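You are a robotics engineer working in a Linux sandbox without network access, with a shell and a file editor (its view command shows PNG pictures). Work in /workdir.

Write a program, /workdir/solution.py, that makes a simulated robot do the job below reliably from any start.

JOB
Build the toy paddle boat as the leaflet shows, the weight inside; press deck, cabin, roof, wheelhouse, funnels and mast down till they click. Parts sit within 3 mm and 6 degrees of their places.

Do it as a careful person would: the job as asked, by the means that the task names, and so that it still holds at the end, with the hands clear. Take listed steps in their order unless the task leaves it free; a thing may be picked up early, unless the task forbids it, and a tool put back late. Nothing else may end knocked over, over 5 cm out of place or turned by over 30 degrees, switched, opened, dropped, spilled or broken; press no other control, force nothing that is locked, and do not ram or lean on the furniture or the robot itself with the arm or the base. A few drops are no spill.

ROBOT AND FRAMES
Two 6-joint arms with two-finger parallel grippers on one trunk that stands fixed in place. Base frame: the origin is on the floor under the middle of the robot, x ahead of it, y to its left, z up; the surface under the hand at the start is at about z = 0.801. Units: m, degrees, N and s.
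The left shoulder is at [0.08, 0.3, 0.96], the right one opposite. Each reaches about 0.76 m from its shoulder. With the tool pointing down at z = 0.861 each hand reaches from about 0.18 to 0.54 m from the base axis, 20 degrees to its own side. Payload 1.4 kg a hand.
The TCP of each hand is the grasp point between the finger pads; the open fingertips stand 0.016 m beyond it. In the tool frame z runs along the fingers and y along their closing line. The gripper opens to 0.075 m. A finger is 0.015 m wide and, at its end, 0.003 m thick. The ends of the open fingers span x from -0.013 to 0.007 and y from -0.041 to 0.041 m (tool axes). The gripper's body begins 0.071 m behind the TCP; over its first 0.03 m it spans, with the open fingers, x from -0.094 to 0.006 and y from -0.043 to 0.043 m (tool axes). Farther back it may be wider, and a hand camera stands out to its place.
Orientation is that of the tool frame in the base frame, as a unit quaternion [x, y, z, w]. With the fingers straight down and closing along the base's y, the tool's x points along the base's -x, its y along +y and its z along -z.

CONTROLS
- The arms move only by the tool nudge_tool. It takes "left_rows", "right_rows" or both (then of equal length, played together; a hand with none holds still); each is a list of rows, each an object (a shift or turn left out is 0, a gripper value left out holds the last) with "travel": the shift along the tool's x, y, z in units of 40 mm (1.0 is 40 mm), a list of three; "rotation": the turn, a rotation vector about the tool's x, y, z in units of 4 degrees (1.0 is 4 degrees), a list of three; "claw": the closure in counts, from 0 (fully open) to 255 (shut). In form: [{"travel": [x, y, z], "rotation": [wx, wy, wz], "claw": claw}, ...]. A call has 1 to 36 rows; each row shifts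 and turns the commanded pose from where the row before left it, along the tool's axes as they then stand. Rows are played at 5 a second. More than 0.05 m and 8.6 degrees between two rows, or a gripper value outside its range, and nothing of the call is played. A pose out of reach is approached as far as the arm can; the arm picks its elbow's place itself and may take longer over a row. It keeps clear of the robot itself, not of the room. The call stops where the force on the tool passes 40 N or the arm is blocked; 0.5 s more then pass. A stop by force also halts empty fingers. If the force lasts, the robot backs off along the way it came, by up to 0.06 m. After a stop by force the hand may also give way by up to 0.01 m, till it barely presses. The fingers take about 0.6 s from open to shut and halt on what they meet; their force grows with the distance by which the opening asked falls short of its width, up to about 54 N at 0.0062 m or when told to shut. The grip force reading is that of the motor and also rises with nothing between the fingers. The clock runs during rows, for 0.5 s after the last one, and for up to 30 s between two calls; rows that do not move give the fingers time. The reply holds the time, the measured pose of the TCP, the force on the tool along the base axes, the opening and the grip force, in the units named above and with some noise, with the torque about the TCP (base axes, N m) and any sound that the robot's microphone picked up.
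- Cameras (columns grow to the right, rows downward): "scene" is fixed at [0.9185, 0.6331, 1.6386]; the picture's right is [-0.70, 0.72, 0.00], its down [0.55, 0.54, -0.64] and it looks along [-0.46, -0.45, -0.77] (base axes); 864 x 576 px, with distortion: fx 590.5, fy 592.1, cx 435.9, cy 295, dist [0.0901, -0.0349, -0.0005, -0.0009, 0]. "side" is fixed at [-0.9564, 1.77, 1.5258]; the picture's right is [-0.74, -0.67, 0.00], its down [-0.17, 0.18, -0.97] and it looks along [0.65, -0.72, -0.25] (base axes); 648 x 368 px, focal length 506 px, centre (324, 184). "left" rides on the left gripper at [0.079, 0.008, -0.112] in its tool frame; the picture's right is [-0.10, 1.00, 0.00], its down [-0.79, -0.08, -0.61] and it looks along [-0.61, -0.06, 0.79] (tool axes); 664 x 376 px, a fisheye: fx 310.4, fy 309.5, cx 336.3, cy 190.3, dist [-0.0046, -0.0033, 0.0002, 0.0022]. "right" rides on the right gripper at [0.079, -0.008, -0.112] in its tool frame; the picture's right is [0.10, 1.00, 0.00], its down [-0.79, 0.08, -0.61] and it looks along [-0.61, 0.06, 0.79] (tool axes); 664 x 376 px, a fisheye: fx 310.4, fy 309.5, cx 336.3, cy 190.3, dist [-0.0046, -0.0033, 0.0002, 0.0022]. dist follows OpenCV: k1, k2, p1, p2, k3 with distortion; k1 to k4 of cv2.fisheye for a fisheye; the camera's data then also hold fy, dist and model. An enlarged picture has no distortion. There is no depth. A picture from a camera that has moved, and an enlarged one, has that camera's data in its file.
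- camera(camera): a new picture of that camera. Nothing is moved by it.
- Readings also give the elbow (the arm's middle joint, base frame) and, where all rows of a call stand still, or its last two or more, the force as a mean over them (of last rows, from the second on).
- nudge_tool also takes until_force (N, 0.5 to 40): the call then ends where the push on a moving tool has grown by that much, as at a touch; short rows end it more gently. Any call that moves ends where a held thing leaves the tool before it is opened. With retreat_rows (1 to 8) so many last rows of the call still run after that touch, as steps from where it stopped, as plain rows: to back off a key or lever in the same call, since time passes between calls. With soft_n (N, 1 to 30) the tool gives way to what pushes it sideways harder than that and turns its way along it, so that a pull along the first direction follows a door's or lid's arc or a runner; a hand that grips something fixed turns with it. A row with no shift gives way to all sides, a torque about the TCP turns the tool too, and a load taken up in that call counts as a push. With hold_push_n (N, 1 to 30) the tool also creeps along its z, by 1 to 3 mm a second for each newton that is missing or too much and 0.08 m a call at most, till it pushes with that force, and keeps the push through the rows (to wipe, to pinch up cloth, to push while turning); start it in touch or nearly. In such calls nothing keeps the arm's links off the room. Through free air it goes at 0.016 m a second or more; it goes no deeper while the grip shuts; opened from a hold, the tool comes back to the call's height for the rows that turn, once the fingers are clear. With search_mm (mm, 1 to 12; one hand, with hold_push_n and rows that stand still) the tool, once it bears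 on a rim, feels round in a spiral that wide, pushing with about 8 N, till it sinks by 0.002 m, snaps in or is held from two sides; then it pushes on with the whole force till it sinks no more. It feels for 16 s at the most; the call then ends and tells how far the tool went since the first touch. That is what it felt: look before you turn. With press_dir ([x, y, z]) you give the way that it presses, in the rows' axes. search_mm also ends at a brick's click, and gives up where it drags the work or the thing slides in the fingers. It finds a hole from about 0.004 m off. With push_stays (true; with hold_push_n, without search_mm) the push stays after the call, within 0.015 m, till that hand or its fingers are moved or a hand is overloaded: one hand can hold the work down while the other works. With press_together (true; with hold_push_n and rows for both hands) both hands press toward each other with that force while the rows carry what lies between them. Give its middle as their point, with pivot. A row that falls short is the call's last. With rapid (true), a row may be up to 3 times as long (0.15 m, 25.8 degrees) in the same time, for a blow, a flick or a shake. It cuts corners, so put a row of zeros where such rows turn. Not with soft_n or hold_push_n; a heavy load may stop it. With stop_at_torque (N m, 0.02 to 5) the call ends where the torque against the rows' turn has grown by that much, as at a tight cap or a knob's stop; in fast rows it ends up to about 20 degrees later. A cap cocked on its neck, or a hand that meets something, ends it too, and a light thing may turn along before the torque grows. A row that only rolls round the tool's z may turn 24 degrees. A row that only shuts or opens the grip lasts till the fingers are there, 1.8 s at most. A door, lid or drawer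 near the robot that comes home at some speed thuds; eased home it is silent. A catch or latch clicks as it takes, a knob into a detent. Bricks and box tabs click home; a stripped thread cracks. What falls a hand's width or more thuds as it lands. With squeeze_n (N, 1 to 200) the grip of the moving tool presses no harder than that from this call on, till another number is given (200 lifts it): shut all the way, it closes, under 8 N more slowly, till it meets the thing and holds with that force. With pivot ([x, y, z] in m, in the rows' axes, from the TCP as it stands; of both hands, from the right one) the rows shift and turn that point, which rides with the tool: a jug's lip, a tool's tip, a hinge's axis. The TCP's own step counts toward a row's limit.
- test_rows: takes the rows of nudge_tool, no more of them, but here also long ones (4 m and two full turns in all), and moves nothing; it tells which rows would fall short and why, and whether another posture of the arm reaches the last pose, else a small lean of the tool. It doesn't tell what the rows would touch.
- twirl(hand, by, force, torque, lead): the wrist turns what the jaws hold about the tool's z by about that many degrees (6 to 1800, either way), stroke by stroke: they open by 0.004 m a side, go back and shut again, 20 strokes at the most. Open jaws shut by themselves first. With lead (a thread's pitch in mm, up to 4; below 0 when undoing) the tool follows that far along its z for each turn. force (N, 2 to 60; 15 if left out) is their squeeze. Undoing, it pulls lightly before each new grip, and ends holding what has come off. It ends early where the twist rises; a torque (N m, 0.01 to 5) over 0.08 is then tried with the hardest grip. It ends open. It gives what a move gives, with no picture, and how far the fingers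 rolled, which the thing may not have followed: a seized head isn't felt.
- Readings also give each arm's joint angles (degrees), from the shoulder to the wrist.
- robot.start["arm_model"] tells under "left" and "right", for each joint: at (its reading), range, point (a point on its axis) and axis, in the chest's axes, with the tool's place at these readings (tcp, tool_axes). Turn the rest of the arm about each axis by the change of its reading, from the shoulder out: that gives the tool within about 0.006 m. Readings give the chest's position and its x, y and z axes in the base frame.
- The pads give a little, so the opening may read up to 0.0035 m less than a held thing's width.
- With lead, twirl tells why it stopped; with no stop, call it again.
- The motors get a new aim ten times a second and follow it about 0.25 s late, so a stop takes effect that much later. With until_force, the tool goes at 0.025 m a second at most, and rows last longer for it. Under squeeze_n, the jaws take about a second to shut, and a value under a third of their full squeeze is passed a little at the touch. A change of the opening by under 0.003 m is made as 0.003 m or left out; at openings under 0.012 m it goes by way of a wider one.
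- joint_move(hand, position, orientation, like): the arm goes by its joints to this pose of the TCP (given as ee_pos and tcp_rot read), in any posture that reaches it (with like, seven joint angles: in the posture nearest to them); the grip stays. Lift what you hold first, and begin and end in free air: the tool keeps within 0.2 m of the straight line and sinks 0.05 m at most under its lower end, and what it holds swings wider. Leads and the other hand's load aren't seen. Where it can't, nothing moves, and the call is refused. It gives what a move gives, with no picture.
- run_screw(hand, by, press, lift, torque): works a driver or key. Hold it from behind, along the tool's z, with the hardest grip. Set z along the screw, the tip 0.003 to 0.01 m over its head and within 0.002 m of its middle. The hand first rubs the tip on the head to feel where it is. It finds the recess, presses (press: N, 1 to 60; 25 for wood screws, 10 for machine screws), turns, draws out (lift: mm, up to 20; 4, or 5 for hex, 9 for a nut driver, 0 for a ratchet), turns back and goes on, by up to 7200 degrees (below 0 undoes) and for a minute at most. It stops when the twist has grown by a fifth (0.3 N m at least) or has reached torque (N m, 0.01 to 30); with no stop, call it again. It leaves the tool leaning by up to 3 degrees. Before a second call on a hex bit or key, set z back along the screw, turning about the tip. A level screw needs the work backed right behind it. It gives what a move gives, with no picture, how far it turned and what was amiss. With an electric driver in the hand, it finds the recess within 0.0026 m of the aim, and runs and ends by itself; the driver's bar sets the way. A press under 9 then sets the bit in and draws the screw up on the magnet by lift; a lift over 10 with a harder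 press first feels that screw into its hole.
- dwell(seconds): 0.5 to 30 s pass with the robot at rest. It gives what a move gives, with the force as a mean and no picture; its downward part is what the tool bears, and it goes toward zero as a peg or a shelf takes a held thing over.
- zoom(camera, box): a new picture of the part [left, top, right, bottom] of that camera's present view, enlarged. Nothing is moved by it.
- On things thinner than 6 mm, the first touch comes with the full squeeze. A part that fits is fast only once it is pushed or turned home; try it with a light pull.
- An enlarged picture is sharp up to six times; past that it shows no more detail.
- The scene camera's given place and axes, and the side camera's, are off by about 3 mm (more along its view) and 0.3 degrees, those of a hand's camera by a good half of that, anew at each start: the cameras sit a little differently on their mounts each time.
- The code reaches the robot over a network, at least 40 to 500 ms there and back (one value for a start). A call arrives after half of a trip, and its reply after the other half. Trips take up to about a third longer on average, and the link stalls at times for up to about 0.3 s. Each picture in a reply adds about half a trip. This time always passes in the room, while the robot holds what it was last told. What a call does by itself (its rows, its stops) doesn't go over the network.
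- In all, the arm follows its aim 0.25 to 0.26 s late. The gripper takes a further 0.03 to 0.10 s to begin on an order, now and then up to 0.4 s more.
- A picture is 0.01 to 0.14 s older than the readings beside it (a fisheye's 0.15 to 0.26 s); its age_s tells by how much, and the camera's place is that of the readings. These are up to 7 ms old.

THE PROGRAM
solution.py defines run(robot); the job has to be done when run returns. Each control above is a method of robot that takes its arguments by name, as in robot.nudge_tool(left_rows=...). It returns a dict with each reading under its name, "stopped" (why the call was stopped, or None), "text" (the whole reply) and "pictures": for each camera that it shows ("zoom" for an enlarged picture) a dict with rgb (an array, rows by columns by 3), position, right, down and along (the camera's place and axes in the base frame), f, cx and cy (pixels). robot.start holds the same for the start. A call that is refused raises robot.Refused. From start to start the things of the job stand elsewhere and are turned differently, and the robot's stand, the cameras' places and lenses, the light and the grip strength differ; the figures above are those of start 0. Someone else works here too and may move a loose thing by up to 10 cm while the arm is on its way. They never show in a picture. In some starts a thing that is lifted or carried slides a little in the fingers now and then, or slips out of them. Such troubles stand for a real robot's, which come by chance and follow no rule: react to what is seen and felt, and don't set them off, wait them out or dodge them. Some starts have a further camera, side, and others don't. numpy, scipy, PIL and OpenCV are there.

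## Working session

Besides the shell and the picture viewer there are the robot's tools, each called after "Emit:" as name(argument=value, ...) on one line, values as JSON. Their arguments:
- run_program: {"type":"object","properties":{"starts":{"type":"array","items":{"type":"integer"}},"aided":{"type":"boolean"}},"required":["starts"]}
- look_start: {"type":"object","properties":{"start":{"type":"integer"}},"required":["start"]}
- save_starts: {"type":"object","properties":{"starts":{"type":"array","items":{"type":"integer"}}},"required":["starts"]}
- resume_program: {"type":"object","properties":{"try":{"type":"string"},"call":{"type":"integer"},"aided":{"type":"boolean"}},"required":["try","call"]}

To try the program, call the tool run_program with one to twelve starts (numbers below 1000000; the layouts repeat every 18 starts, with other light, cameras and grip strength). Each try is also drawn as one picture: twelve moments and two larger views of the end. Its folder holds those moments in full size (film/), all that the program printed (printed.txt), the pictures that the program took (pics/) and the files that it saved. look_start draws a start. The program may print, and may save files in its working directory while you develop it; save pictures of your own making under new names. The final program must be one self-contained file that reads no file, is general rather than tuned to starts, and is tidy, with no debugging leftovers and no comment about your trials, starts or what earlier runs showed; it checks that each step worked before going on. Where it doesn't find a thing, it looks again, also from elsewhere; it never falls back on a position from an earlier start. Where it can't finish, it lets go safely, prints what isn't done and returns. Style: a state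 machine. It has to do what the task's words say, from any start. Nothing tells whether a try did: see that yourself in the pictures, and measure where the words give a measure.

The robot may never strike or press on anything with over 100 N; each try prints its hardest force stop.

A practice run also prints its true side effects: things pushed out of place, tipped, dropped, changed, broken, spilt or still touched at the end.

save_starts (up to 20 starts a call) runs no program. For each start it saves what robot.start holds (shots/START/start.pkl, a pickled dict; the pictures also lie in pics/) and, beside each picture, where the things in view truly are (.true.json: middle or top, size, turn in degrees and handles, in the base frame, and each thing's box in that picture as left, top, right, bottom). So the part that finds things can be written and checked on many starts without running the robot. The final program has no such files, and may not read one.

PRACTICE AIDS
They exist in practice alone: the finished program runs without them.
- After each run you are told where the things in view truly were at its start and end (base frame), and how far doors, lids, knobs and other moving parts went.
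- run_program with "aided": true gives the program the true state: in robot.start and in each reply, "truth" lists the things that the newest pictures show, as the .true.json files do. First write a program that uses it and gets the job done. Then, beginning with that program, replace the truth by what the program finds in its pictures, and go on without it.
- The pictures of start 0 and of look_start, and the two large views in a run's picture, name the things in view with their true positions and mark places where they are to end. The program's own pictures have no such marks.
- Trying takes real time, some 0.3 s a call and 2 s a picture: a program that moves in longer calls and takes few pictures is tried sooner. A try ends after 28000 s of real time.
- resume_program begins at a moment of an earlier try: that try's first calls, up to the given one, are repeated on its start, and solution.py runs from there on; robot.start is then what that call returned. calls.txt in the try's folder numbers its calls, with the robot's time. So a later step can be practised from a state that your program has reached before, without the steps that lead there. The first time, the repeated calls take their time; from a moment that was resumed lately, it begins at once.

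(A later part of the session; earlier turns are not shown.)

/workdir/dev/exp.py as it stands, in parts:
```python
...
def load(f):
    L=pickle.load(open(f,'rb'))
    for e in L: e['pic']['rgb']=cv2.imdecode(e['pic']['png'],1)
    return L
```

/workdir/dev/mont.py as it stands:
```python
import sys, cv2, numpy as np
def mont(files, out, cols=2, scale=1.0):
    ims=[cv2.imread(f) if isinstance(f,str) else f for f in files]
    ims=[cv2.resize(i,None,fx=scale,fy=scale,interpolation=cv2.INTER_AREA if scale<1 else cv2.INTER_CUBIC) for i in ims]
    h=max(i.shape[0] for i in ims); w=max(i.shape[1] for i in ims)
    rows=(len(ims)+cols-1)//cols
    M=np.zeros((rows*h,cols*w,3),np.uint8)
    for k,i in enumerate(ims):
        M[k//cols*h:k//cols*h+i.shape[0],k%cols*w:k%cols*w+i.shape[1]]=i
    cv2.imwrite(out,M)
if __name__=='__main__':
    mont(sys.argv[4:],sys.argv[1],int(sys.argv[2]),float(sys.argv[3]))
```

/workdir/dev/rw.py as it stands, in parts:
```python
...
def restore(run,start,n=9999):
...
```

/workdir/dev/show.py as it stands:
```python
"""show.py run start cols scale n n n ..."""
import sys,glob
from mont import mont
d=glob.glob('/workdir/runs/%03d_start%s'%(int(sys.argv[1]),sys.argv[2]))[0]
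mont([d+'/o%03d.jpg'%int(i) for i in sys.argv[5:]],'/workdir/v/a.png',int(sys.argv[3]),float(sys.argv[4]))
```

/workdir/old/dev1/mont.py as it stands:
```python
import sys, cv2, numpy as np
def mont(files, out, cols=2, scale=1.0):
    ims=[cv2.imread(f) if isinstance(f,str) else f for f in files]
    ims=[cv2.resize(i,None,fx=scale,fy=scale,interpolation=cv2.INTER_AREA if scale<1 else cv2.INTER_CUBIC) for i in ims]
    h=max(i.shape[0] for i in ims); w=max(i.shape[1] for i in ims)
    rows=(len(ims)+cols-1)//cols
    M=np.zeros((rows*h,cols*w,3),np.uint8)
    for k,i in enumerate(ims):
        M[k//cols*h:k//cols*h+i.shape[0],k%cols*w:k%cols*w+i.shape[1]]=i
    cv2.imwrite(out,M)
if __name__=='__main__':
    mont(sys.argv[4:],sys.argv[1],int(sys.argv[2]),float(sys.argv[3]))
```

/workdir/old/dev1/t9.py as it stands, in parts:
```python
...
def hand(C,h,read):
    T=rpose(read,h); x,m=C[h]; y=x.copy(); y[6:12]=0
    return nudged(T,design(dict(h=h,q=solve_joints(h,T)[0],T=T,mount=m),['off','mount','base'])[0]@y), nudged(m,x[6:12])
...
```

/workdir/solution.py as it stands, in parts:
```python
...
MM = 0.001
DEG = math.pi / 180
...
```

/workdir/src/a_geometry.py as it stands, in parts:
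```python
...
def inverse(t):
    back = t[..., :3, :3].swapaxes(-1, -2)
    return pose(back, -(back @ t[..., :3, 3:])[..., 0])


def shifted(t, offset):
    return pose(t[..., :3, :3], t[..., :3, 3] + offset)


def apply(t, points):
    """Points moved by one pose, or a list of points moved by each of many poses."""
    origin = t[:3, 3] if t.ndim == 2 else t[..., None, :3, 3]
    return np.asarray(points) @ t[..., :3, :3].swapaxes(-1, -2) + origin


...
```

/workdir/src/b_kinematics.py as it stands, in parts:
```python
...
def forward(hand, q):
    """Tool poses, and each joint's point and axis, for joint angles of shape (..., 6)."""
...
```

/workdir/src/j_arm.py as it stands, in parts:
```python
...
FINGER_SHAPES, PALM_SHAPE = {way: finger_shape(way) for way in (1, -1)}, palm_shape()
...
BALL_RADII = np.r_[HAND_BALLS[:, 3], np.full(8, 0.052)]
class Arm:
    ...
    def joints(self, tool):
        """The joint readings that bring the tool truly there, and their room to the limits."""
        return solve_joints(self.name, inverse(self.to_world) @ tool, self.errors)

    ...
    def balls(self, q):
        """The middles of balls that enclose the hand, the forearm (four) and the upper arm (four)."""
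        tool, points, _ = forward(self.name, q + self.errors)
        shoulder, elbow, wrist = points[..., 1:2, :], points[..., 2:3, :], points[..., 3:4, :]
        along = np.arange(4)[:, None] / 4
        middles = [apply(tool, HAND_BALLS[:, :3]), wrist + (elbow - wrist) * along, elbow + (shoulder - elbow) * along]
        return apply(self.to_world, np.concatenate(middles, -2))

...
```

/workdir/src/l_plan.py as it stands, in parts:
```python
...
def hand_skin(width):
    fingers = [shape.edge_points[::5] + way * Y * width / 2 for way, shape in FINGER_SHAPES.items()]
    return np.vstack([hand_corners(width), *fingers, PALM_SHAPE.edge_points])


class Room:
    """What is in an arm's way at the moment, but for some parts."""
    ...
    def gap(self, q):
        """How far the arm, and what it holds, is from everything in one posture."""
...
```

Emit:
run_program(starts=[0,1,2,7,10,17], aided=true)

```text
start 0: the program ran to its end; ended at 125 s after 65 calls; force stops 0; side effects: none; picture: runs/018_start0/film.png
truly, at the start (base frame, m): boat hull middle [0.585, 0.085, 0.836], turned -88.0 degrees; metal weight middle [0.526, 0.256, 0.82], turned 23.0 degrees; paddle wheel middle [0.46, 0.157, 0.831], turned 20.0 degrees; green flag middle [0.414, 0.38, 0.817], turned -102.0 degrees; life ring middle [0.421, 0.017, 0.814], turned -149.0 degrees; boat deck middle [0.527, 0.455, 0.818], turned -60.0 degrees; boat cabin middle [0.509, -0.131, 0.826], turned 155.0 degrees; cabin roof middle [0.607, -0.282, 0.823], turned -87.0 degrees; boat wheelhouse middle [0.453, -0.046, 0.824], turned -53.0 degrees; orange funnel middle [0.547, -0.195, 0.818], turned 138.0 degrees; orange funnel middle [0.458, -0.365, 0.818], turned 21.0 degrees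; boat mast middle [0.505, -0.347, 0.849], turned -87.0 degrees; spare toothbrush head middle [0.676, 0.303, 0.839], turned -87.0 degrees; spare toothbrush head middle [0.674, 0.333, 0.839], turned -87.0 degrees; tweezers middle [0.68, 0.409, 0.804], turned -7.0 degrees; boat work board middle [0.525, 0.024, 0.809], turned -87.0 degrees
truly, at the end (base frame, m): boat hull middle [0.532, 0.086, 0.836], turned -116.0 degrees; metal weight middle [0.527, 0.076, 0.844], turned 64.0 degrees; paddle wheel middle [0.456, 0.155, 0.83], turned 20.0 degrees; green flag middle [0.414, 0.38, 0.817], turned -102.0 degrees; life ring middle [0.421, 0.017, 0.814], turned -149.0 degrees; boat deck middle [0.527, 0.455, 0.818], turned -60.0 degrees; boat cabin middle [0.509, -0.131, 0.826], turned 155.0 degrees; cabin roof middle [0.607, -0.282, 0.823], turned -87.0 degrees; boat wheelhouse middle [0.453, -0.046, 0.824], turned -53.0 degrees; orange funnel middle [0.547, -0.196, 0.818], turned 179.0 degrees; orange funnel middle [0.457, -0.365, 0.818], turned 62.0 degrees; boat mast middle [0.505, -0.347, 0.849], turned -87.0 degrees; boat work board middle [0.525, 0.024, 0.809], turned -87.0 degrees; boat leaflet middle [0.743, 0.036, 0.934], turned -87.0 degrees; spare toothbrush head middle [0.676, 0.303, 0.839], turned -87.0 degrees; dabber dish middle [0.716, -0.251, 0.891], slid to -0.0 (shut 0.0, open 0.004)
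truly, parts that move: dabber dish slides from 0 (shut) to 4 (open) mm: -0 at the start, -0 to -0 on the way, -0 at the end; nail care drawer slides from 0 (shut) to 425 (open) mm: 0 at the start, 0 to 0 on the way, 0 at the end
urns @ np.array([grip.tool for grip in self.grips])[:, None]
                 ~~~~~~~~~~~~~~~~^~~~~~~~~~~~~~~~~~~~~~~~~~~~~~~~~~~~~~~~~~~~~~~~~~~~~~~
ValueError: matmul: Input operand 1 has a mismatch in its core dimension 0, with gufunc signature (n?,k),(k,m?)->(n?,m?) (size 0 is different from 4)

start 1: the program ran to its end; ended at 811 s after 539 calls; force stops 0; side effects: none; picture: runs/018_start1/film.png
truly, at the start (base frame, m): boat hull middle [0.462, -0.049, 0.841], turned -96.0 degrees; metal weight middle [0.531, -0.082, 0.825], turned 88.0 degrees; paddle wheel middle [0.461, 0.172, 0.836], turned -128.0 degrees; green flag middle [0.618, 0.191, 0.814], turned 3.0 degrees; life ring middle [0.377, -0.124, 0.819], turned 31.0 degrees; boat deck middle [0.516, 0.384, 0.822], turned 126.0 degrees; boat cabin middle [0.498, -0.216, 0.831], turned 22.0 degrees; cabin roof middle [0.353, -0.485, 0.825], turned 177.0 degrees; boat wheelhouse middle [0.365, -0.32, 0.829], turned -117.0 degrees; orange funnel middle [0.431, -0.373, 0.823], turned 76.0 degrees; orange funnel middle [0.563, -0.381, 0.815], turned -14.0 degrees; boat mast middle [0.377, -0.414, 0.854], turned -96.0 degrees; dabber dish middle [0.601, -0.353, 0.896], slid to -0.0 (shut 0.0, open 0.004); polish remover dabber middle [0.601, -0.353, 0.847], turned -96.0 degrees; gel pot lid middle [0.589, -0.462, 0.833], turned -96.0 degrees; gel polish pot middle [0.589, -0.462, 0.817], turned -96.0 degrees
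truly, at the end (base frame, m): boat hull middle [0.459, -0.049, 0.841], turned -96.0 degrees; metal weight middle [0.458, -0.061, 0.849], turned 84.0 degrees; paddle wheel middle [0.47, 0.048, 0.852], turned -96.0 degrees; green flag middle [0.45, -0.134, 0.925], turned -96.0 degrees; life ring middle [0.463, -0.001, 0.86], turned 45.0 degrees; boat deck middle [0.457, -0.07, 0.859], turned -96.0 degrees; boat cabin middle [0.458, -0.061, 0.872], turned 84.0 degrees; cabin roof middle [0.458, -0.061, 0.895], turned -97.0 degrees; boat wheelhouse middle [0.455, -0.081, 0.909], turned -97.0 degrees; orange funnel middle [0.475, -0.038, 0.916], turned 164.0 degrees; orange funnel middle [0.446, -0.035, 0.916], turned 48.0 degrees; boat mast middle [0.451, -0.125, 0.895], turned -104.0 degrees; dabber dish middle [0.601, -0.353, 0.896], slid to -0.0 (shut 0.0, open 0.004); gel pot lid middle [0.589, -0.462, 0.833], turned -96.0 degrees; gel polish pot middle [0.589, -0.462, 0.817], turned -96.0 degrees; polish remover dabber middle [0.601, -0.353, 0.847], turned -96.0 degrees
truly, parts that move: dabber dish slides from 0 (shut) to 4 (open) mm: -0 at the start, -0 to -0 on the way, -0 at the end; nail care drawer slides from 0 (shut) to 425 (open) mm: 0 at the start, 0 to 0 on the way, 0 at the end; makeup drawer slides from 0 (shut) to 425 (open) mm: 0 at the start, 0 to 0 on the way, 0 at the end
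The boat is built.

start 2: the program ran to its end; ended at 893 s after 435 calls; force stops 0; side effects: none; picture: runs/018_start2/film.png
truly, at the start (base frame, m): boat hull middle [0.305, -0.184, 0.841], turned 104.0 degrees; metal weight middle [0.309, 0.282, 0.825], turned -29.0 degrees; paddle wheel middle [0.257, -0.014, 0.836], turned 136.0 degrees; green flag middle [0.455, 0.166, 0.814], turned -104.0 degrees; life ring middle [0.395, -0.178, 0.819], turned -87.0 degrees; boat deck middle [0.385, 0.146, 0.823], turned -86.0 degrees; boat cabin middle [0.456, -0.541, 0.831], turned -120.0 degrees; cabin roof middle [0.381, -0.443, 0.828], turned -177.0 degrees; boat wheelhouse middle [0.363, -0.555, 0.829], turned 80.0 degrees; orange funnel middle [0.477, -0.365, 0.823], turned 123.0 degrees; orange funnel middle [0.382, -0.345, 0.823], turned -105.0 degrees; boat mast middle [0.333, -0.51, 0.854], turned -86.0 degrees; pacifier middle [0.498, 0.373, 0.829], turned -87.0 degrees; tweezers middle [0.504, 0.264, 0.809], turned -7.0 degrees; spare toothbrush head middle [0.499, 0.188, 0.844], turned -87.0 degrees; spare toothbrush head middle [0.501, 0.158, 0.844], turned -87.0 degrees
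truly, at the end (base frame, m): boat hull middle [0.306, -0.184, 0.841], turned 104.0 degrees; metal weight middle [0.303, -0.171, 0.849], turned -76.0 degrees; paddle wheel middle [0.33, -0.278, 0.852], turned 104.0 degrees; green flag middle [0.455, 0.166, 0.814], turned -104.0 degrees; life ring middle [0.317, -0.231, 0.86], turned 7.0 degrees; boat deck middle [0.3, -0.163, 0.859], turned 104.0 degrees; boat cabin middle [0.303, -0.172, 0.872], turned -76.0 degrees; cabin roof middle [0.303, -0.172, 0.895], turned 104.0 degrees; boat wheelhouse middle [0.298, -0.153, 0.909], turned -166.0 degrees; orange funnel middle [0.534, -0.345, 0.815], turned -171.0 degrees; orange funnel middle [0.294, -0.2, 0.916], turned -108.0 degrees; boat mast middle [0.333, -0.51, 0.854], turned -86.0 degrees; dabber dish middle [0.544, -0.395, 0.896], slid to -0.0 (shut 0.0, open 0.004); dental retainer middle [0.507, 0.466, 0.811], turned -67.0 degrees; pacifier middle [0.498, 0.373, 0.829], turned -87.0 degrees; polish remover dabber middle [0.544, -0.395, 0.847], turned -87.0 degrees
truly, parts that move: dabber dish slides from 0 (shut) to 4 (open) mm: -0 at the start, -0 to -0 on the way, -0 at the end; makeup drawer slides from 0 (shut) to 425 (open) mm: 0 at the start, 0 to 0 on the way, 0 at the end; nail care drawer slides from 0 (shut) to 425 (open) mm: 0 at the start, 0 to 0 on the way, 0 at the end; wax warmer dial turns from 0 (shut) to 140 (open) degrees: 0 at the start, 0 to 0 on the way, 0 at the end
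Setback: the fingers missed the funnel
Not done: the funnel is not on its seat; the mast is not on its seat; the flag is not on its seat.

start 7: the program ran to its end; ended at 1213 s after 666 calls; force stops 0; side effects: none; picture: runs/018_start7/film.png
truly, at the start (base frame, m): boat hull middle [0.545, -0.077, 0.826], turned -72.0 degrees; metal weight middle [0.423, -0.064, 0.81], turned -102.0 degrees; paddle wheel middle [0.413, 0.226, 0.821], turned -168.0 degrees; green flag middle [0.416, 0.326, 0.807], turned -99.0 degrees; life ring middle [0.421, 0.032, 0.804], turned -166.0 degrees; boat deck middle [0.532, 0.222, 0.808], turned -82.0 degrees; boat cabin middle [0.545, -0.251, 0.816], turned 4.0 degrees; cabin roof middle [0.582, -0.381, 0.813], turned -88.0 degrees; boat wheelhouse middle [0.432, -0.139, 0.814], turned -30.0 degrees; orange funnel middle [0.485, -0.342, 0.808], turned -69.0 degrees; orange funnel middle [0.54, -0.469, 0.808], turned 169.0 degrees; boat mast middle [0.479, -0.444, 0.839], turned -88.0 degrees; spare toothbrush head middle [0.666, 0.232, 0.829], turned -88.0 degrees; spare toothbrush head middle [0.667, 0.202, 0.829], turned -88.0 degrees; tweezers middle [0.674, 0.308, 0.794], turned -8.0 degrees; pacifier middle [0.67, 0.417, 0.814], turned -88.0 degrees
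truly, at the end (base frame, m): boat hull middle [0.497, -0.103, 0.826], turned 91.0 degrees; metal weight middle [0.497, -0.091, 0.834], turned -89.0 degrees; paddle wheel middle [0.499, -0.202, 0.837], turned 91.0 degrees; green flag middle [0.497, -0.017, 0.91], turned 90.0 degrees; life ring middle [0.498, -0.153, 0.845], turned -23.0 degrees; boat deck middle [0.497, -0.082, 0.844], turned 91.0 degrees; boat cabin middle [0.497, -0.091, 0.857], turned 90.0 degrees; cabin roof middle [0.497, -0.091, 0.88], turned 91.0 degrees; boat wheelhouse middle [0.497, -0.071, 0.894], turned 90.0 degrees; orange funnel middle [0.482, -0.117, 0.901], turned -77.0 degrees; orange funnel middle [0.512, -0.116, 0.901], turned -171.0 degrees; boat mast middle [0.496, -0.027, 0.88], turned 103.0 degrees; dabber dish middle [0.692, -0.352, 0.881], slid to -0.0 (shut 0.0, open 0.004); pacifier middle [0.67, 0.417, 0.814], turned -88.0 degrees
truly, parts that move: dabber dish slides from 0 (shut) to 4 (open) mm: -0 at the start, -0 to -0 on the way, -0 at the end; nail care drawer slides from 0 (shut) to 425 (open) mm: 0 at the start, 0 to 0 on the way, 0 at the end; makeup drawer slides from 0 (shut) to 425 (open) mm: 0 at the start, 0 to 0 on the way, 0 at the end
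Setback: the mast does not go onto its seat
Setback: the mast does not go onto its seat
The boat is built.

start 10: the program ran to its end; ended at 699 s after 460 calls; force stops 0; side effects: none; picture: runs/018_start10/film.png
truly, at the start (base frame, m): boat hull middle [0.366, -0.069, 0.841], turned -107.0 degrees; metal weight middle [0.355, 0.223, 0.825], turned 150.0 degrees; paddle wheel middle [0.29, 0.301, 0.836], turned 151.0 degrees; green flag middle [0.339, 0.335, 0.81], turned -167.0 degrees; life ring middle [0.476, -0.094, 0.819], turned 15.0 degrees; boat deck middle [0.437, 0.177, 0.823], turned -87.0 degrees; boat cabin middle [0.453, -0.303, 0.831], turned -133.0 degrees; cabin roof middle [0.478, -0.434, 0.828], turned 137.0 degrees; boat wheelhouse middle [0.499, -0.519, 0.829], turned -74.0 degrees; orange funnel middle [0.47, -0.051, 0.823], turned 105.0 degrees; orange funnel middle [0.357, -0.243, 0.823], turned -166.0 degrees; boat mast middle [0.372, -0.477, 0.854], turned -87.0 degrees; tweezers middle [0.554, 0.277, 0.809], turned -7.0 degrees; spare toothbrush head middle [0.547, 0.201, 0.844], turned -87.0 degrees; pacifier middle [0.549, 0.387, 0.829], turned -87.0 degrees; spare toothbrush head middle [0.549, 0.172, 0.844], turned -87.0 degrees
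truly, at the end (base frame, m): boat hull middle [0.354, -0.076, 0.841], turned -106.0 degrees; metal weight middle [0.35, -0.088, 0.849], turned -106.0 degrees; paddle wheel middle [0.38, 0.018, 0.852], turned 74.0 degrees; green flag middle [0.339, 0.335, 0.81], turned -167.0 degrees; life ring middle [0.367, -0.029, 0.86], turned -130.0 degrees; boat deck middle [0.348, -0.096, 0.859], turned -106.0 degrees; boat cabin middle [0.35, -0.088, 0.872], turned -106.0 degrees; cabin roof middle [0.35, -0.088, 0.895], turned -106.0 degrees; boat wheelhouse middle [0.345, -0.107, 0.909], turned -106.0 degrees; orange funnel middle [0.343, -0.06, 0.916], turned 134.0 degrees; orange funnel middle [0.372, -0.068, 0.916], turned 170.0 degrees; boat mast middle [0.333, -0.149, 0.895], turned -27.0 degrees; dabber dish middle [0.584, -0.382, 0.896], slid to -0.0 (shut 0.0, open 0.004); pacifier middle [0.549, 0.387, 0.829], turned -87.0 degrees; dental retainer middle [0.559, 0.479, 0.811], turned -67.0 degrees; polish remover dabber middle [0.584, -0.382, 0.847], turned -87.0 degrees
truly, parts that move: dabber dish slides from 0 (shut) to 4 (open) mm: -0 at the start, -0 to -0 on the way, -0 at the end; nail care drawer slides from 0 (shut) to 425 (open) mm: 0 at the start, 0 to 0 on the way, 0 at the end; wax warmer dial turns from 0 (shut) to 140 (open) degrees: 0 at the start, 0 to 0 on the way, 0 at the end
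Not done: the flag is not on its seat; the wheelhouse was not heard to click.

start 17: the program ran to its end; ended at 846 s after 467 calls; force stops 0; side effects: none; picture: runs/018_start17/film.png
truly, at the start (base frame, m): boat hull middle [0.435, -0.136, 0.843], turned -112.0 degrees; metal weight middle [0.504, 0.317, 0.817], turned -172.0 degrees; paddle wheel middle [0.424, 0.239, 0.837], turned -110.0 degrees; green flag middle [0.376, 0.181, 0.824], turned -97.0 degrees; life ring middle [0.541, -0.107, 0.82], turned -96.0 degrees; boat deck middle [0.542, 0.137, 0.825], turned -96.0 degrees; boat cabin middle [0.443, -0.385, 0.832], turned -77.0 degrees; cabin roof middle [0.464, -0.526, 0.829], turned 92.0 degrees; boat wheelhouse middle [0.361, -0.421, 0.83], turned 141.0 degrees; orange funnel middle [0.344, -0.278, 0.824], turned 105.0 degrees; orange funnel middle [0.565, -0.527, 0.816], turned 131.0 degrees; boat mast middle [0.378, -0.5, 0.856], turned -96.0 degrees; pacifier middle [0.684, 0.327, 0.83], turned -96.0 degrees; tweezers middle [0.672, 0.218, 0.81], turned -16.0 degrees; spare toothbrush head middle [0.654, 0.144, 0.845], turned -96.0 degrees; makeup drawer middle [0.609, 0.263, 0.666], slid to 0.0 (shut 0.0, open 0.425)
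truly, at the end (base frame, m): boat hull middle [0.433, -0.136, 0.843], turned -112.0 degrees; metal weight middle [0.429, -0.147, 0.85], turned 69.0 degrees; paddle wheel middle [0.47, -0.045, 0.853], turned -112.0 degrees; green flag middle [0.401, -0.216, 0.927], turned -110.0 degrees; life ring middle [0.452, -0.09, 0.861], turned -89.0 degrees; boat deck middle [0.425, -0.155, 0.861], turned -112.0 degrees; boat cabin middle [0.429, -0.147, 0.873], turned 68.0 degrees; cabin roof middle [0.429, -0.147, 0.896], turned -112.0 degrees; boat wheelhouse middle [0.421, -0.165, 0.91], turned 69.0 degrees; orange funnel middle [0.452, -0.129, 0.917], turned -90.0 degrees; orange funnel middle [0.424, -0.118, 0.917], turned 65.0 degrees; boat mast middle [0.405, -0.206, 0.897], turned -116.0 degrees; dabber dish middle [0.602, -0.439, 0.897], slid to -0.0 (shut 0.0, open 0.004); polish remover dabber middle [0.602, -0.439, 0.849], turned -96.0 degrees; gel pot lid middle [0.59, -0.548, 0.834], turned -96.0 degrees; gel polish pot middle [0.59, -0.548, 0.818], turned -96.0 degrees
truly, parts that move: makeup drawer slides from 0 (shut) to 425 (open) mm: 0 at the start, 0 to 0 on the way, 0 at the end; dabber dish slides from 0 (shut) to 4 (open) mm: -0 at the start, -0 to -0 on the way, -0 at the end; nail care drawer slides from 0 (shut) to 425 (open) mm: 0 at the start, 0 to 0 on the way, 0 at the end
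The boat is built.
```

```bash
cd /workdir && X=" move | look | aim | travel |opening|CHOOSE| CHECK |FETCH|FIT|in hand|above|down|pushed|PRESS|grasp miss|SET_DOWN|mount"; for s in 0 2 10; do echo "== $s"; dev/lg 18 $s SURVEY "$X" | grep -v "spot.* 0\.[6-9]" | cut -c1-150| tail -62; done
```

```text
== 0
 0 c0 p0 SURVEY None
 9 c8 p4 spot hull ('0.70', ([63.2, 45.9, 0.1]), ([-0., 0., 1.]))
 9 c8 p4 spot deck ('0.58', ([ 24.3, 440.4, -2.7]), ([ 0.1, -0.1, 1 ]))
 9 c8 p4 spot roof ('0.67', ([ 66.3, -310.2, 0.1]), ([-0., -0., 1.]))
 9 c8 p4 spot cabin ('0.54', ([ -24.5, -153.9, 0 ]), ([ 0., -0., 1.]))
 32 c16 p8 spot cabin ('0.66', ([ -24.8, -153 , 0.2]), ([-0., -0., 1.]))
 32 c16 p8 spot wheelho ('0.72', ([-76.1, -64.4, -0 ]), ([-0., -0., 1.]))
 32 c16 p8 spot funnel ('0.69', ([ -68.6, -379.3, 9 ]), ([ 1 , -0.3, 0 ]))
 32 c16 p8 spot funnel ('0.61', ([ -5.5, -204.7, 9 ]), ([ 1 , -0.3, 0 ]))
 32 c16 p8 spot ring ('0.57', ([-105.7, -1.7, 0.2]), ([ 0., -0., 1.]))
 32 c16 p8 spot mast ('0.83', ([ -40.7, -370.3, 0.2]), ([-0., -0., 1.]))
 32 c16 p8 spot flag ('0.85', ([-88.7, 370.7, 0.1]), ([-0., 0., 1.]))
 32 c16 p8 spot weight ('0.49', ([ 13.5, 230.5, 0.2]), ([ 0., -0., 1.]))
 32 c16 p8 spot weight ('0.49', ([ 13.5, 230.5, 0.2]), ([ 0., -0., 1.]))
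 44 c18 p9 spot weight ('0.53', ([ 13.4, 232.2, 0.2]), ([-0., -0., 1.]))
 44 c18 p9 PLAN hull left cost 11.6 width 31 to board [14.8 15 ] [47.4 47.4]
 51 c21 p9 amiss [('ring', (0.19))]
 80 c37 p13 PLAN weight left cost 5.0 width 40 to hull [14.9 15.1] [56 56.]
 124 c65 p23 CHECKED weight False 0.72 [ 0.6 -0 0 -0.3 -0.1 -0.1] ('true', [([ 11.2, -0.1, 8 , -180 , 0 ])])
 124 c65 p23 Traceback (most recent call last):
 File "solution.py", line 2325, in run
 try: plain_run(Spy(robot))
 ~~~~~~~~~^^^^^^^^^^^^
 File "solution.py", line 2275, in run
 Builder(robot).run()
 ~~~~~~~~~~~~~~~~~~^^
 File "solution.py", line 2006, in run
 state = getattr(self, state.name.lower())()
 File "solution.py", line 2069, in choose
 transfer = next_transfer(world, part, self.shunned)
 File "solution.py", line 1773, in next_transfer
 transfer = GripPlanner(world, hull, shunned).by_the_board(nearer)
 ~~~~~~~~~~~^^^^^^^^^^^^^^^^^^^^^^
 File "solution.py", line 1661, in __init__
 self.tools = part.kind.turns @ np.array([grip.tool for grip in self.grips])[:, None]
 ~~~~~~~~~~~~~~~~^~~~~~~~~~~~~~~~~~~~~~~~~~~~~~~~~~~~~~~~~~~~~~~~~~~~~~~
ValueError: matmul: Input operand 1 has a mismatch in its core dimension 0, with gufunc signature (n?,k),(k,m?)->(n?,m?) (size 0 is different from 4)

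 124 c65 p23 cpu 13
== 2
 625 c352 p112 spot funnel ('0.14', ([ 169.7, -196.8, 1 ]), ([ 1 , -0.3, 0 ]))
 625 c352 p112 spot funnel ('0.14', ([ 169.8, -196.8, 1 ]), ([ 1 , -0.3, 0 ]))
 631 c354 p113 spot funnel ('0.14', ([ 169.9, -196.8, 1 ]), ([ 1 , -0.3, 0 ]))
 631 c354 p113 spot funnel ('0.14', ([ 169.9, -196.8, 1 ]), ([ 1 , -0.3, 0 ]))
 638 c356 p114 spot funnel ('0.14', ([ 170 , -196.8, 1 ]), ([ 1 , -0.3, 0 ]))
 638 c356 p114 spot funnel ('0.14', ([ 169.9, -196.8, 1 ]), ([ 1 , -0.3, 0 ]))
 638 c356 p114 spot funnel ('0.14', ([ 169.9, -196.8, 1 ]), ([ 1 , -0.3, 0 ]))
 638 c356 p114 spot funnel ('0.14', ([ 169.8, -196.8, 1 ]), ([ 1 , -0.3, 0 ]))
 638 c356 p114 SEARCH funnel
 653 c362 p117 spot funnel None
 653 c362 p117 spot funnel None
 664 c365 p118 spot funnel None
 664 c365 p118 spot funnel None
 672 c367 p119 spot funnel None
 672 c367 p119 spot funnel None
 672 c367 p119 spot funnel None
 672 c367 p119 spot funnel None
 672 c367 p119 SEARCH funnel
 677 c369 p120 spot funnel None
 677 c369 p120 spot funnel None
 681 c371 p121 spot funnel None
 681 c371 p121 spot funnel None
 687 c373 p122 spot funnel None
 687 c373 p122 spot funnel None
 698 c376 p123 spot funnel None
 698 c376 p123 spot funnel None
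 705 c378 p124 spot funnel None
 705 c378 p124 spot funnel None
 705 c378 p124 spot funnel None
 705 c378 p124 spot funnel None
 705 c378 p124 SEARCH funnel
 720 c384 p127 spot funnel None
 739 c389 p129 SEARCH funnel
 759 c395 p132 spot funnel ('0.05', ([ 174.8, -234.2, -8 ]), ([0., 0., 1.]))
 759 c395 p132 spot funnel ('0.05', ([ 174.8, -234.2, -8 ]), ([-0., 0., 1.]))
 771 c398 p133 spot funnel ('0.05', ([ 177.5, -206.6, 1 ]), ([ 1 , -0.3, 0 ]))
 779 c400 p134 spot funnel ('0.06', ([ 173.7, -208.9, 1 ]), ([ 1 , -0.3, 0 ]))
 779 c400 p134 spot funnel ('0.04', ([ 174.8, -234.1, -8 ]), ([-0., 0., 1.]))
 779 c400 p134 spot funnel ('0.05', ([ 174.7, -233.9, -8 ]), ([ 0., -0., 1.]))
 779 c400 p134 SEARCH funnel
 784 c402 p135 spot funnel ('0.03', ([ 174.4, -233.2, -8 ]), ([-0., -0., 1.]))
 796 c406 p137 spot funnel ('0.04', ([ 176.1, -232.7, -8 ]), ([ 0., -0., 1.]))
 810 c410 p139 spot funnel ('0.05', ([ 176.7, -233.1, -8 ]), ([ 0., -0., 1.]))
 810 c410 p139 spot funnel ('0.03', ([ 175.4, -235.2, -8 ]), ([-0., -0., 1.]))
 810 c410 p139 SEARCH funnel
 817 c412 p140 spot funnel None
 817 c412 p140 spot funnel None
 824 c414 p141 spot funnel ('0.45', ([ 170.4, -195.8, 1 ]), ([ 1 , -0.3, 0 ]))
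 824 c414 p141 spot funnel ('0.45', ([ 170.4, -195.8, 1 ]), ([ 1 , -0.3, 0 ]))
 831 c416 p142 spot funnel None
 835 c418 p143 spot funnel None
 835 c418 p143 spot funnel None
 846 c421 p144 spot funnel None
 846 c421 p144 spot funnel None
 852 c423 p145 spot funnel None
 852 c423 p145 spot funnel None
 852 c423 p145 spot funnel None
 852 c423 p145 spot funnel None
 852 c423 p145 SEARCH funnel
 887 c434 p150 GIVE_UP funnel
 887 c434 p150 FINISH funnel
 893 c435 p150 cpu 49
== 10
 8 c8 p4 spot roof ('0.68', ([ 67.3, -333.5, 0.1]), ([-0., 0., 1.]))
 8 c8 p4 spot wheel ('0.78', ([-86.7, 412.3, 21.7]), ([0.9, 0.4, 0 ]))
 8 c8 p4 spot cabin ('0.61', ([ 48.7, -200.8, 0.2]), ([ 0., -0., 1.]))
 29 c16 p8 spot wheelho ('0.55', ([ 85.8, -418.6, 0.2]), ([ 0., -0., 1.]))
 29 c16 p8 spot funnel ('0.67', ([ -66.7, -141.1, 9.2]), ([ 1 , -0.3, 0 ]))
 29 c16 p8 spot funnel ('0.65', ([72.2, 73.5, 9.2]), ([ 1 , -0.3, 0 ]))
 29 c16 p8 spot ring ('0.66', ([80.8, 8.2, 0.1]), ([ 0., -0., 1.]))
 29 c16 p8 spot mast ('0.79', ([ -40.1, -370.1, 0.2]), ([0., 0., 1.]))
 29 c16 p8 spot flag ('0.63', ([-25.5, 437 , -1.1]), ([-0.2, 1 , 0 ]))
 29 c16 p8 spot weight ('0.65', ([-25.6, 329.9, 0.1]), ([0., 0., 1.]))
 29 c16 p8 spot wheelho ('0.54', ([ 85.8, -418.6, 0.2]), ([ 0., -0., 1.]))
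 41 c18 p9 spot wheelho ('0.58', ([ 85.8, -418.6, 0.1]), ([-0., 0., 1.]))
 41 c18 p9 PLAN weight left cost 4.9 width 40 to hull [14.8 15.4] [56 56.]
 85 c46 p19 CHECKED weight False 0.80 [-0.5 -0.1 0.1 -0.1 -0 -0.1] ('true', [([11.7, -0.6, 8 , 0 , 0 ])])
 85 c46 p19 PLAN deck left cost 5.3 width 36 to hull [15.1 15 ] [51.8 51.8]
 129 c78 p27 TEXT ['heard: snap'] None
 134 c83 p29 CHECKED deck True 0.92 [-0.1 0.1 0.4 -0.1 0.1 -0.1] ('true', [([20.9, 0.1, 18 , 0 , 0 ])])
 134 c83 p29 PLAN ring right cost 5.2 width 29 to hull [0.9 0.9] [45 40.]
 183 c112 p39 CHECKED ring False 0.55 [ 0.3 0.4 0.6 -0.6 0.2 -1.5] ('true', [([-50 , -0.6, 19 , -24 , 0 ])])
 183 c112 p39 PLAN wheel left cost 4.7 width 46 to hull [0.9 0.9] [62 62.]
 229 c141 p49 CHECKED wheel False 0.77 [-0.5 0.4 0.1 0.1 0.1 -0.3] ('true', [([ -98.1, -0.7, 11 , -180 , 11 ])])
 229 c141 p49 PLAN cabin right cost 4.4 width 48 to deck [0.9 0.8] [64 64.]
 265 c164 p57 AGAIN [-1.4 -0.4 0 -0.2 0.6 -0.1]
 285 c183 p61 TEXT ['heard: snap'] None
 290 c188 p63 CHECKED cabin True 0.58 [-0.1 0.2 0.1 0 0.2 0 ] ('true', [([12.4, 0.6, 31 , 0 , 0 ])])
 290 c188 p63 PLAN roof right cost 4.6 width 56 to cabin [0.9 0.8] [72 72.]
 336 c219 p71 TEXT ['heard: snap'] None
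 341 c224 p73 CHECKED roof True 0.84 [ 0.4 -0 -0 -0.1 0 0 ] ('true', [([12.6, -0.3, 54 , 0 , 0 ])])
 341 c224 p73 PLAN wheelho right cost 4.5 width 33 to roof [15.6 15 ] [49 49.]
 383 c254 p81 TEXT ['heard: snap, pop'] None
 393 c265 p83 CHECKED wheelho False 0.58 [-0.4 -0.3 -0.5 -0.4 -0.2 0.1] ('true', [([32.3, -0.1, 68 , 0 , 0 ])])
 393 c265 p83 PLAN wheelho right cost 4.3 width 33 to roof [0.9 0.8] [49 49.]
 420 c289 p86 CHECKED wheelho False 0.61 [-0.4 -0.1 -0.4 0.4 -0.1 0.3] ('true', [([32 , 0.9, 68 , 0 , 0 ])])
 420 c289 p86 PLAN wheelho right cost 4.3 width 33 to roof [0.9 0.9] [49 49.]
 453 c314 p89 CHECKED wheelho False 0.69 [-0 -0.4 0.1 0.1 -0.1 0.3] ('true', [([32.3, -0.1, 68 , 0 , 0 ])])
 453 c314 p89 PLAN funnel right cost 8.3 width 19 to roof [29.2 59.8] [34.6 29.6]
 500 c345 p97 TEXT ['heard: snap'] None
 505 c350 p99 CHECKED funnel True 0.52 [ 0.1 -0.1 0.3 -0.4 -0.2 -0.6] ('true', [([ -56 , 104.6, -18 , -107 , 88 ]), ([-12.4, 14.1, 75 , -84 , 0 ])])
 505 c350 p99 PLAN funnel right cost 9.7 width 19 to roof [43.1 44.9] [34.6 34.6]
 516 c354 p100 spot funnel ('0.31', ([71.5, 80.2, 8.8]), ([ 1 , -0.3, 0 ]))
 559 c377 p107 AGAIN [ 1.5 -0.5 -2 -0.5 -0.9 0.7]
 567 c386 p111 AGAIN [ 0.9 -1.5 2 -0.4 0 -0.5]
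 585 c403 p115 TEXT ['heard: snap'] None
 590 c408 p117 CHECKED funnel True 0.62 [-0.3 0.1 0.4 -0.1 -0.3 0.3] ('true', [([ -13.3, -15.3, 75 , -120 , 0 ]), ([-12.7, 15.1, 75 , -84 , 0 ])])
 590 c408 p117 PLAN mast right cost 4.5 width 12 to hull [0.8 0.8] [28.2 23.2]
 644 c442 p125 TEXT ['heard: snap'] None
 649 c446 p126 CHECKED mast True 0.69 [ 0.3 -0.2 0.6 -0.1 -0.5 0.1] ('true', [([76 , -0.1, 54 , 79 , 0 ])])
 649 c446 p126 SEARCH flag
 655 c448 p127 spot flag ('0.63', ([-25.2, 437.4, -1.1]), ([-0.2, 1 , -0 ]))
 655 c448 p127 SEARCH flag
 662 c450 p128 spot flag ('0.61', ([-25.5, 436.9, -1.1]), ([-0.2, 1 , -0 ]))
 662 c450 p128 SEARCH flag
 670 c452 p129 spot flag ('0.62', ([-25.2, 437.3, -1.1]), ([-0.2, 1 , -0 ]))
 670 c452 p129 SEARCH flag
 678 c454 p130 spot flag ('0.71', ([-25.3, 436.5, -1.1]), ([-0.2, 1 , -0 ]))
 678 c454 p130 SEARCH flag
 684 c456 p131 spot flag ('0.63', ([-25.2, 437.4, -1.1]), ([-0.2, 1 , -0 ]))
 684 c456 p131 SEARCH flag
 690 c458 p132 spot flag ('0.72', ([-25.2, 436.6, -1.1]), ([-0.2, 1 , -0 ]))
 690 c458 p132 GIVE_UP flag
 690 c458 p132 FINISH flag
 699 c460 p132 cpu 41
```

```bash
cd /workdir && grep -H "CHECKED.*False" runs/01[3-8]*/out.txt | grep -Ev "weight|ring|wheel |flag" | sed -E 's/ +/ /g' | cut -c1-200; for f in $(grep -l pop runs/*/out.txt); do echo $f; grep -B6 -A6 pop $f | grep -E "pushed|heard|down|CHECKED"| sed -E 's/ +/ /g' | cut -c1-150; done; dev/lg 18 10 "393 c265" " move | look | aim | travel " | head -30
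```

```text
runs/018_start10/out.txt: 393 c265 p83 CHECKED wheelho False 0.58 [-0.4 -0.3 -0.5 -0.4 -0.2 0.1] ('true', [([32.3, -0.1, 68. , 0. , 0. ])])
runs/018_start10/out.txt: 420 c289 p86 CHECKED wheelho False 0.61 [-0.4 -0.1 -0.4 0.4 -0.1 0.3] ('true', [([32. , 0.9, 68. , 0. , 0. ])])
runs/018_start10/out.txt: 453 c314 p89 CHECKED wheelho False 0.69 [-0. -0.4 0.1 0.1 -0.1 0.3] ('true', [([32.3, -0.1, 68. , 0. , 0. ])])
runs/016_start3/out.txt
 397 c267 p87 pushed 9 [0.2 0.6 9.8] [ 0.1 -0.5 -2.8] lead 2
 398 c269 p87 pushed 15 [-2.4 -1.5 13.5] [-0.7 -0.2 -3.6] lead 4
 400 c271 p87 TEXT ['heard: snap, pop'] None
 400 c271 p87 pushed 20 [-2.2 -0.6 18.2] [-0.6 -1.1 -5.1] lead 5
 402 c272 p87 TEXT ['heard: snap'] None
runs/017_start3/out.txt
 350 c247 p80 down [-0.1 -0. 3.8 -0.1 -0.1 -0.1]
 352 c249 p80 pushed 9 [-0.9 -1.1 6.1] [-0.5 -0.5 -3.7] lead 3
 353 c251 p80 pushed 15 [ 1.1 0.8 15.7] [-0.8 -0.7 -4.7] lead 5
 355 c253 p80 TEXT ['heard: snap, pop'] None
 355 c253 p80 pushed 20 [-0.6 -1.1 17.5] [-1. -1.1 -6.4] lead 6
 357 c254 p80 TEXT ['heard: snap'] None
runs/018_start10/out.txt
 378 c248 p81 down [-0.2 -0.4 3.2 -0.1 0.2 -0.1]
 380 c250 p81 pushed 9 [2. 1.2 7.6] [-0.8 -0.4 -3.8] lead 2
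 382 c252 p81 pushed 15 [ 0.4 0.2 14.1] [-1.2 -0. -5.2] lead 3
 383 c254 p81 TEXT ['heard: snap, pop'] None
 383 c254 p81 pushed 20 [-1.2 1.4 19.7] [-1. -0.5 -6.9] lead 4
 385 c256 p81 pushed 25 [-1.6 0.9 22.7] [-2.6 -1.3 -9.2] lead 5
 387 c258 p81 pushed 30 [-0.6 0.7 27.1] [ -3.3 -1.7 -13.7] lead 7
 388 c260 p81 pushed 34 [-3.1 -1.1 30.2] [ -3.3 -2.2 -15.1] lead 7
 393 c265 p83 CHECKED wheelho False 0.58 [-0.4 -0.3 -0.5 -0.4 -0.2 0.1] ('true', [([32.3, -0.1, 68 , 0 , 0 ])])
 393 c265 p83 CHOOSE wheelho
 393 c265 p83 PLAN wheelho right cost 4.3 width 33 to roof [0.9 0.8] [49 49.]
 393 c265 p83 FETCH wheelho
 404 c272 p85 grasp miss [ 0.4 -0 1.2 0.5 0.2 0.3]
 405 c273 p85 opening 0.0 32.0
 405 c273 p85 PRESS wheelho
 407 c275 p85 pushed 9 [0.1 0.5 9.1] [ 0.5 -0.8 -1.5] lead 2
 408 c277 p85 pushed 15 [-0.1 -0.7 15.6] [ 0.3 -0.9 -2.8] lead 3
 410 c279 p85 pushed 20 [-0.2 -0.3 20.6] [ 0.8 -1.1 -3.3] lead 4
 412 c281 p85 pushed 25 [ 0.9 -0.6 23.7] [ 0.3 -0.7 -4.2] lead 5
 414 c283 p85 pushed 30 [-0.1 -0.5 28.4] [-0.6 -1.9 -6.5] lead 6
 415 c285 p85 pushed 34 [ 0.1 0.9 31.4] [ -0.2 -3 -10.4] lead 7
 417 c286 p85 CHECK wheelho
 418 c287 p85 opening 49.0 49.2
 420 c289 p86 CHECKED wheelho False 0.61 [-0.4 -0.1 -0.4 0.4 -0.1 0.3] ('true', [([32 , 0.9, 68 , 0 , 0 ])])
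 420 c289 p86 CHOOSE wheelho
 420 c289 p86 PLAN wheelho right cost 4.3 width 33 to roof [0.9 0.9] [49 49.]
 420 c289 p86 FETCH wheelho
 436 c297 p88 grasp miss [ 1.1 -0.2 2.8 -0.2 0.3 -0.2]
 438 c298 p88 opening 0.0 32.300000000000004
 438 c298 p88 PRESS wheelho
 440 c300 p88 pushed 9 [-0.7 -0.4 7.5] [-0.3 1.3 -1.5] lead 2
 441 c302 p88 pushed 15 [ 1.4 0.7 15.3] [-0.6 2.2 -2.3] lead 3
 443 c304 p88 pushed 20 [ 1.6 0.2 20.2] [-0.8 2.4 -3.1] lead 4
 444 c306 p88 pushed 25 [ 0.9 -0.6 24.2] [-1 2.6 -3.7] lead 5
 446 c308 p88 pushed 30 [ 0.4 -0.1 26.6] [-2.5 1.6 -5.8] lead 6
 448 c310 p88 pushed 34 [ 0.2 0 30.7] [-3.1 1.4 -9.7] lead 7
 450 c311 p88 CHECK wheelho
 451 c312 p88 opening 49.0 49.2
```

```bash
cd /workdir && grep -n -B28 -A14 "SETBACK" runs/018_start2/out.txt | sed -E 's/ +/ /g' | cut -d- -f2- | cut -c1-170; grep "spot funnel" runs/018_start2/out.txt | head -5
```

```text
 552 c314 p101 move right 2 miss [-0.9 0.1 0.6 -0. 0.1 0.1] trim [-0.4 -0.3 -2.2 -0.2 0.3 -0.3] F [ 0.5 -0.9 0.8]
 552 c316 p103 look board 0.80/42 deck 0.79/23 cabin 0.59/76 roof 0.83/107 wheelho 0.67/133 funnel 0.68/193 hull 0.73/24 wheel 0.72/0 mast 0.90/0
 552 c316 p103 above [-1.4 0.5 3.6 -0.1 0.1 0.2]
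 556 c317 p103 move right 4 miss [-0.4 0.4 0.1 -0. -0.1 -0.1] trim [ 0.3 -0.4 -2.7 -0.2 0.3 -0.4] F [ 0.2 -0.3 0.7]
 557 c318 p103 move right 3 miss [-0. 0.3 -0.5 0.1 -0. -0.2] trim [ 0.3 -0.4 -2.7 -0.2 0.3 -0.4] F [ 0.2 -1.2 0.9]
 557 c318 p103 down [ 0. 0.3 2.5 0.1 -0. -0.2]
 557 c318 p103 PRESS funnel
 559 c320 p103 pushed 9 [2.9 1.6 6.1] [-1.5 -1.7 -2.5] lead 6
 561 c322 p103 pushed 15 [ 3.1 0.5 12.9] [-3.7 -1.2 -5.9] lead 9
 564 c324 p103 TEXT ['heard: snap'] None
 564 c324 p103 pushed 20 [ 2.6 1.6 16.9] [-6. -1. -9.2] lead 12
 566 c325 p103 CHECK funnel
 567 c326 p103 opening 34.60000000000001 35.1
 569 c327 p103 move right 6 miss [-0.9 -0.1 4.6 -0.2 0.1 -0.1] trim [0. 0. 5. 0. 0. 0.] F [ 0.3 1.4 -0.8]
 569 c329 p105 look board 0.84/110 hull 0.72/34 deck 0.93/66 ring 0.71/53 cabin 0.50/92 roof 0.76/91 wheelho 0.63/139 funnel 0.71/210 wheel 0.76/0 mast 0.85/0
 569 c329 p105 CHECKED funnel True 0.71 [-0. -0.1 0.2 -0.1 0.1 0.2] ('true', [([-217.2, -123.1, -18. , 19. , 88. ]), ([-12.9, 14.5, 75. , 148. , 0. ])])
 569 c329 p105 CHOOSE funnel
 569 c329 p105 PLAN funnel right cost 8.9 width 19 to roof [42.8 45. ] [35. 26.]
 569 c329 p105 FETCH funnel
 569 c329 p105 travel right [-34.8 29.1 114.2 30.2 41.1 -98.6] shortfall 0.0
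 577 c331 p106 look board 0.59/22 funnel 0.67/121
 580 c332 p106 move right 5 miss [ 0.4 -0.2 4.1 0. -0.8 0. ] trim [0. 0. 0. 0. 0. 0.] F [-0.6 0.3 1. ]
 582 c333 p106 move right 5 miss [-0.5 0.6 -0.5 0.1 0.5 0.2] trim [-0.4 0.2 -3.2 -0. 0.7 0. ] F [-0.8 0.4 1. ]
 582 c334 p107 look board 0.44/11 funnel 0.65/118
 585 c335 p107 move right 4 miss [ 0.3 -2.1 0.7 0. -0.1 -0.3] trim [ 0.1 -0.3 -2.9 -0.1 0.3 -0.2] F [-0.1 -1.1 0.5]
 586 c336 p107 move right 3 miss [-2.1 -6.8 5.8 0.1 0.3 -1. ] trim [-0.2 1.3 -3.4 -0.1 0.3 0.1] F [-4.2 -3.4 7.1]
 586 c336 p107 grasp miss [ 0.7 -3.4 8.5 0.4 0.2 -0.9]
 588 c337 p107 opening 0.0 0.0
393: 588 c337 p107 SETBACK the fingers missed the funnel
 588 c337 p107 RECOVER funnel
 591 c339 p107 opening 35.0 33.9
 594 c340 p107 move right 7 miss [-1. 2.6 1.5 0.2 0.6 0.1] trim [0. 0. 5. 0. 0. 0.] F [-0.2 0.3 -0.7]
 594 c340 p107 CHOOSE funnel
 594 c340 p107 PLAN funnel right cost 9.8 width 19 to board [30.9 60. ] [34.6 34.6]
 594 c340 p107 FETCH funnel
 594 c340 p107 travel right [ -27.9 38.6 89.9 59.3 29.7 -105.4] shortfall 0.0
 598 c342 p107 amiss [('funnel', (0.02))]
 598 c342 p107 amiss [('funnel', (0.03))]
 598 c342 p108 look board 0.42/19
 598 c342 p108 spot funnel ('0.54', ([ 170.6, -194.3, 1.1]), ([ 1. , -0.3, 0. ]))
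 598 c342 p108 MOVED [60.7 21.8 -8.9 1.2 0.3 55. ]
 600 c343 p108 move right 1 miss [ 0.5 -0.6 4.8 0.1 -0.4 0.1] trim [0. 0. 5. 0. 0. 0.] F [ 0.5 -0.8 -1.2]
 600 c343 p108 CHOOSE funnel
  41 c17 p8   spot funnel ('0.65', ([ -0.1, -220.3, 9. ]), ([ 1. , -0.3, 0. ]))
  41 c17 p8   spot funnel ('0.59', ([ 129.4, -221.1, 9.2]), ([ 1. , -0.3, 0. ]))
 598 c342 p108   spot funnel ('0.54', ([ 170.6, -194.3, 1.1]), ([ 1. , -0.3, 0. ]))
 606 c345 p109   spot funnel ('0.33', ([ 169.9, -196.2, 1. ]), ([ 1. , -0.3, 0. ]))
 606 c345 p109   spot funnel ('0.32', ([ 170.5, -196.2, 0.9]), ([ 1. , -0.3, 0. ]))
```

```bash
cd /workdir/dev && python show.py 18 2 3 0.6 106 107 108
```

```text
(no output)
```

View /workdir/v/a.png

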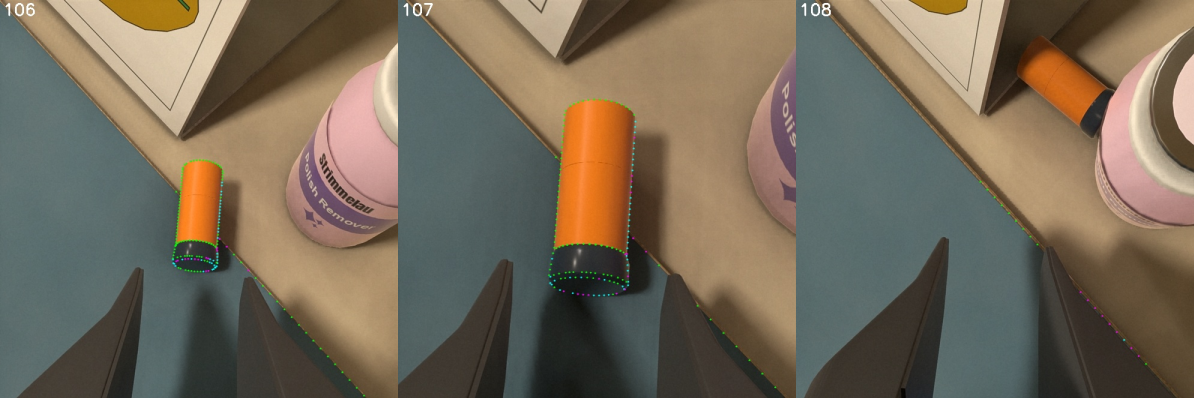

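```bash
cd /workdir/dev && cat > t26.py <<'EOF'
from rw import *
w=restore(18,2,107); a=w.arms[1]; T=a.hand.pose; tb=inverse(w.board.pose)
for fw in (0,.01,.018):
    t=shifted(T,fw*T[:3,2]); P=apply(tb@t,hand_skin(a.width))
    g=[w.backdrop.shape.gap(p[None]) for p in P]; k=np.argsort(g)[:1]
    print(fw,[(round(g[i]/MM,1),hand_skin(a.width)[i]/MM,P[i]/MM) for i in k],'cam',apply(tb@t,a.camera.local[:3,3])/MM)
    r=Room(w,a); 
    for p in w.known:
        d=np.linalg.norm(a.balls(a.joints(t)[0])[:,None]-apply(p.pose,p.shape.skin),axis=2).min(1)-BALL_RADII
        gp=PALM_SHAPE.gap(apply(inverse(t)@p.pose,p.shape.skin))
        if d.min()<.03: print('  ',p.kind.name,d.argmin(),round(d.min()/MM),round(gp/MM,1),apply(inverse(t),p.centre)/MM)
print(a.q/DEG, apply(tb@a.to_world,forward('right',a.q+a.errors)[1])/MM)
EOF
timeout 100 python t26.py; ls ../runs/018_start2/film; grep -h leaflet ../shots/*/pics/*.true.json | head -2; python - <<'EOF'
import json,glob
for f in glob.glob('/workdir/shots/*/pics/*.true.json'):
    T=json.load(open(f))['things']
    L=[t for t in T if 'leaflet' in t['name']]; B=[t for t in T if 'work board' in t['name']]
    if L and B: print(f,L[0],B[0]); break
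EOF
```

```text
0 [(25.0, array([-29.9,  18.3, -11.4]), array([  79. , -290.6,   19.8]))] cam [  67.2 -263.7  168.3]
   funnel 0 15 25.0 [10.7  0.2 38.8]
   mast 7 -1 15.5 [-119.8   -3.  -123.7]
0.01 [(25.0, array([-29.9,  18.3, -11.4]), array([  84.1, -286.1,   12.4]))] cam [  72.3 -259.1  161. ]
   funnel 0 9 25.0 [10.7  0.2 28.8]
   mast 7 -3 15.5 [-119.8   -3.  -133.7]
0.018 [(23.5, array([  6.2, -17.6,  14.3]), array([  96.5, -226.3,   11.9]))] cam [  76.3 -255.5  155.1]
   funnel 0 6 25.0 [10.7  0.2 20.8]
   mast 7 -3 15.5 [-119.8   -3.  -141.7]
[ -32.1   32.5  114.8   24.8   40.7 -102.3] [[-309.3 -143.   144.7]
 [-293.2 -154.8  145. ]
 [-180.9 -238.8  368.6]
 [ -31.1 -346.3  196.5]
 [ -19.4 -354.1  123.9]
 [ -19.4 -354.1  123.9]]
00_0s.png
01_41s.png
02_76s.png
03_115s.png
04_165s.png
05_229s.png
06_286s.png
07_393s.png
08_544s.png
09_714s.png
10_796s.png
11_893s.png
```

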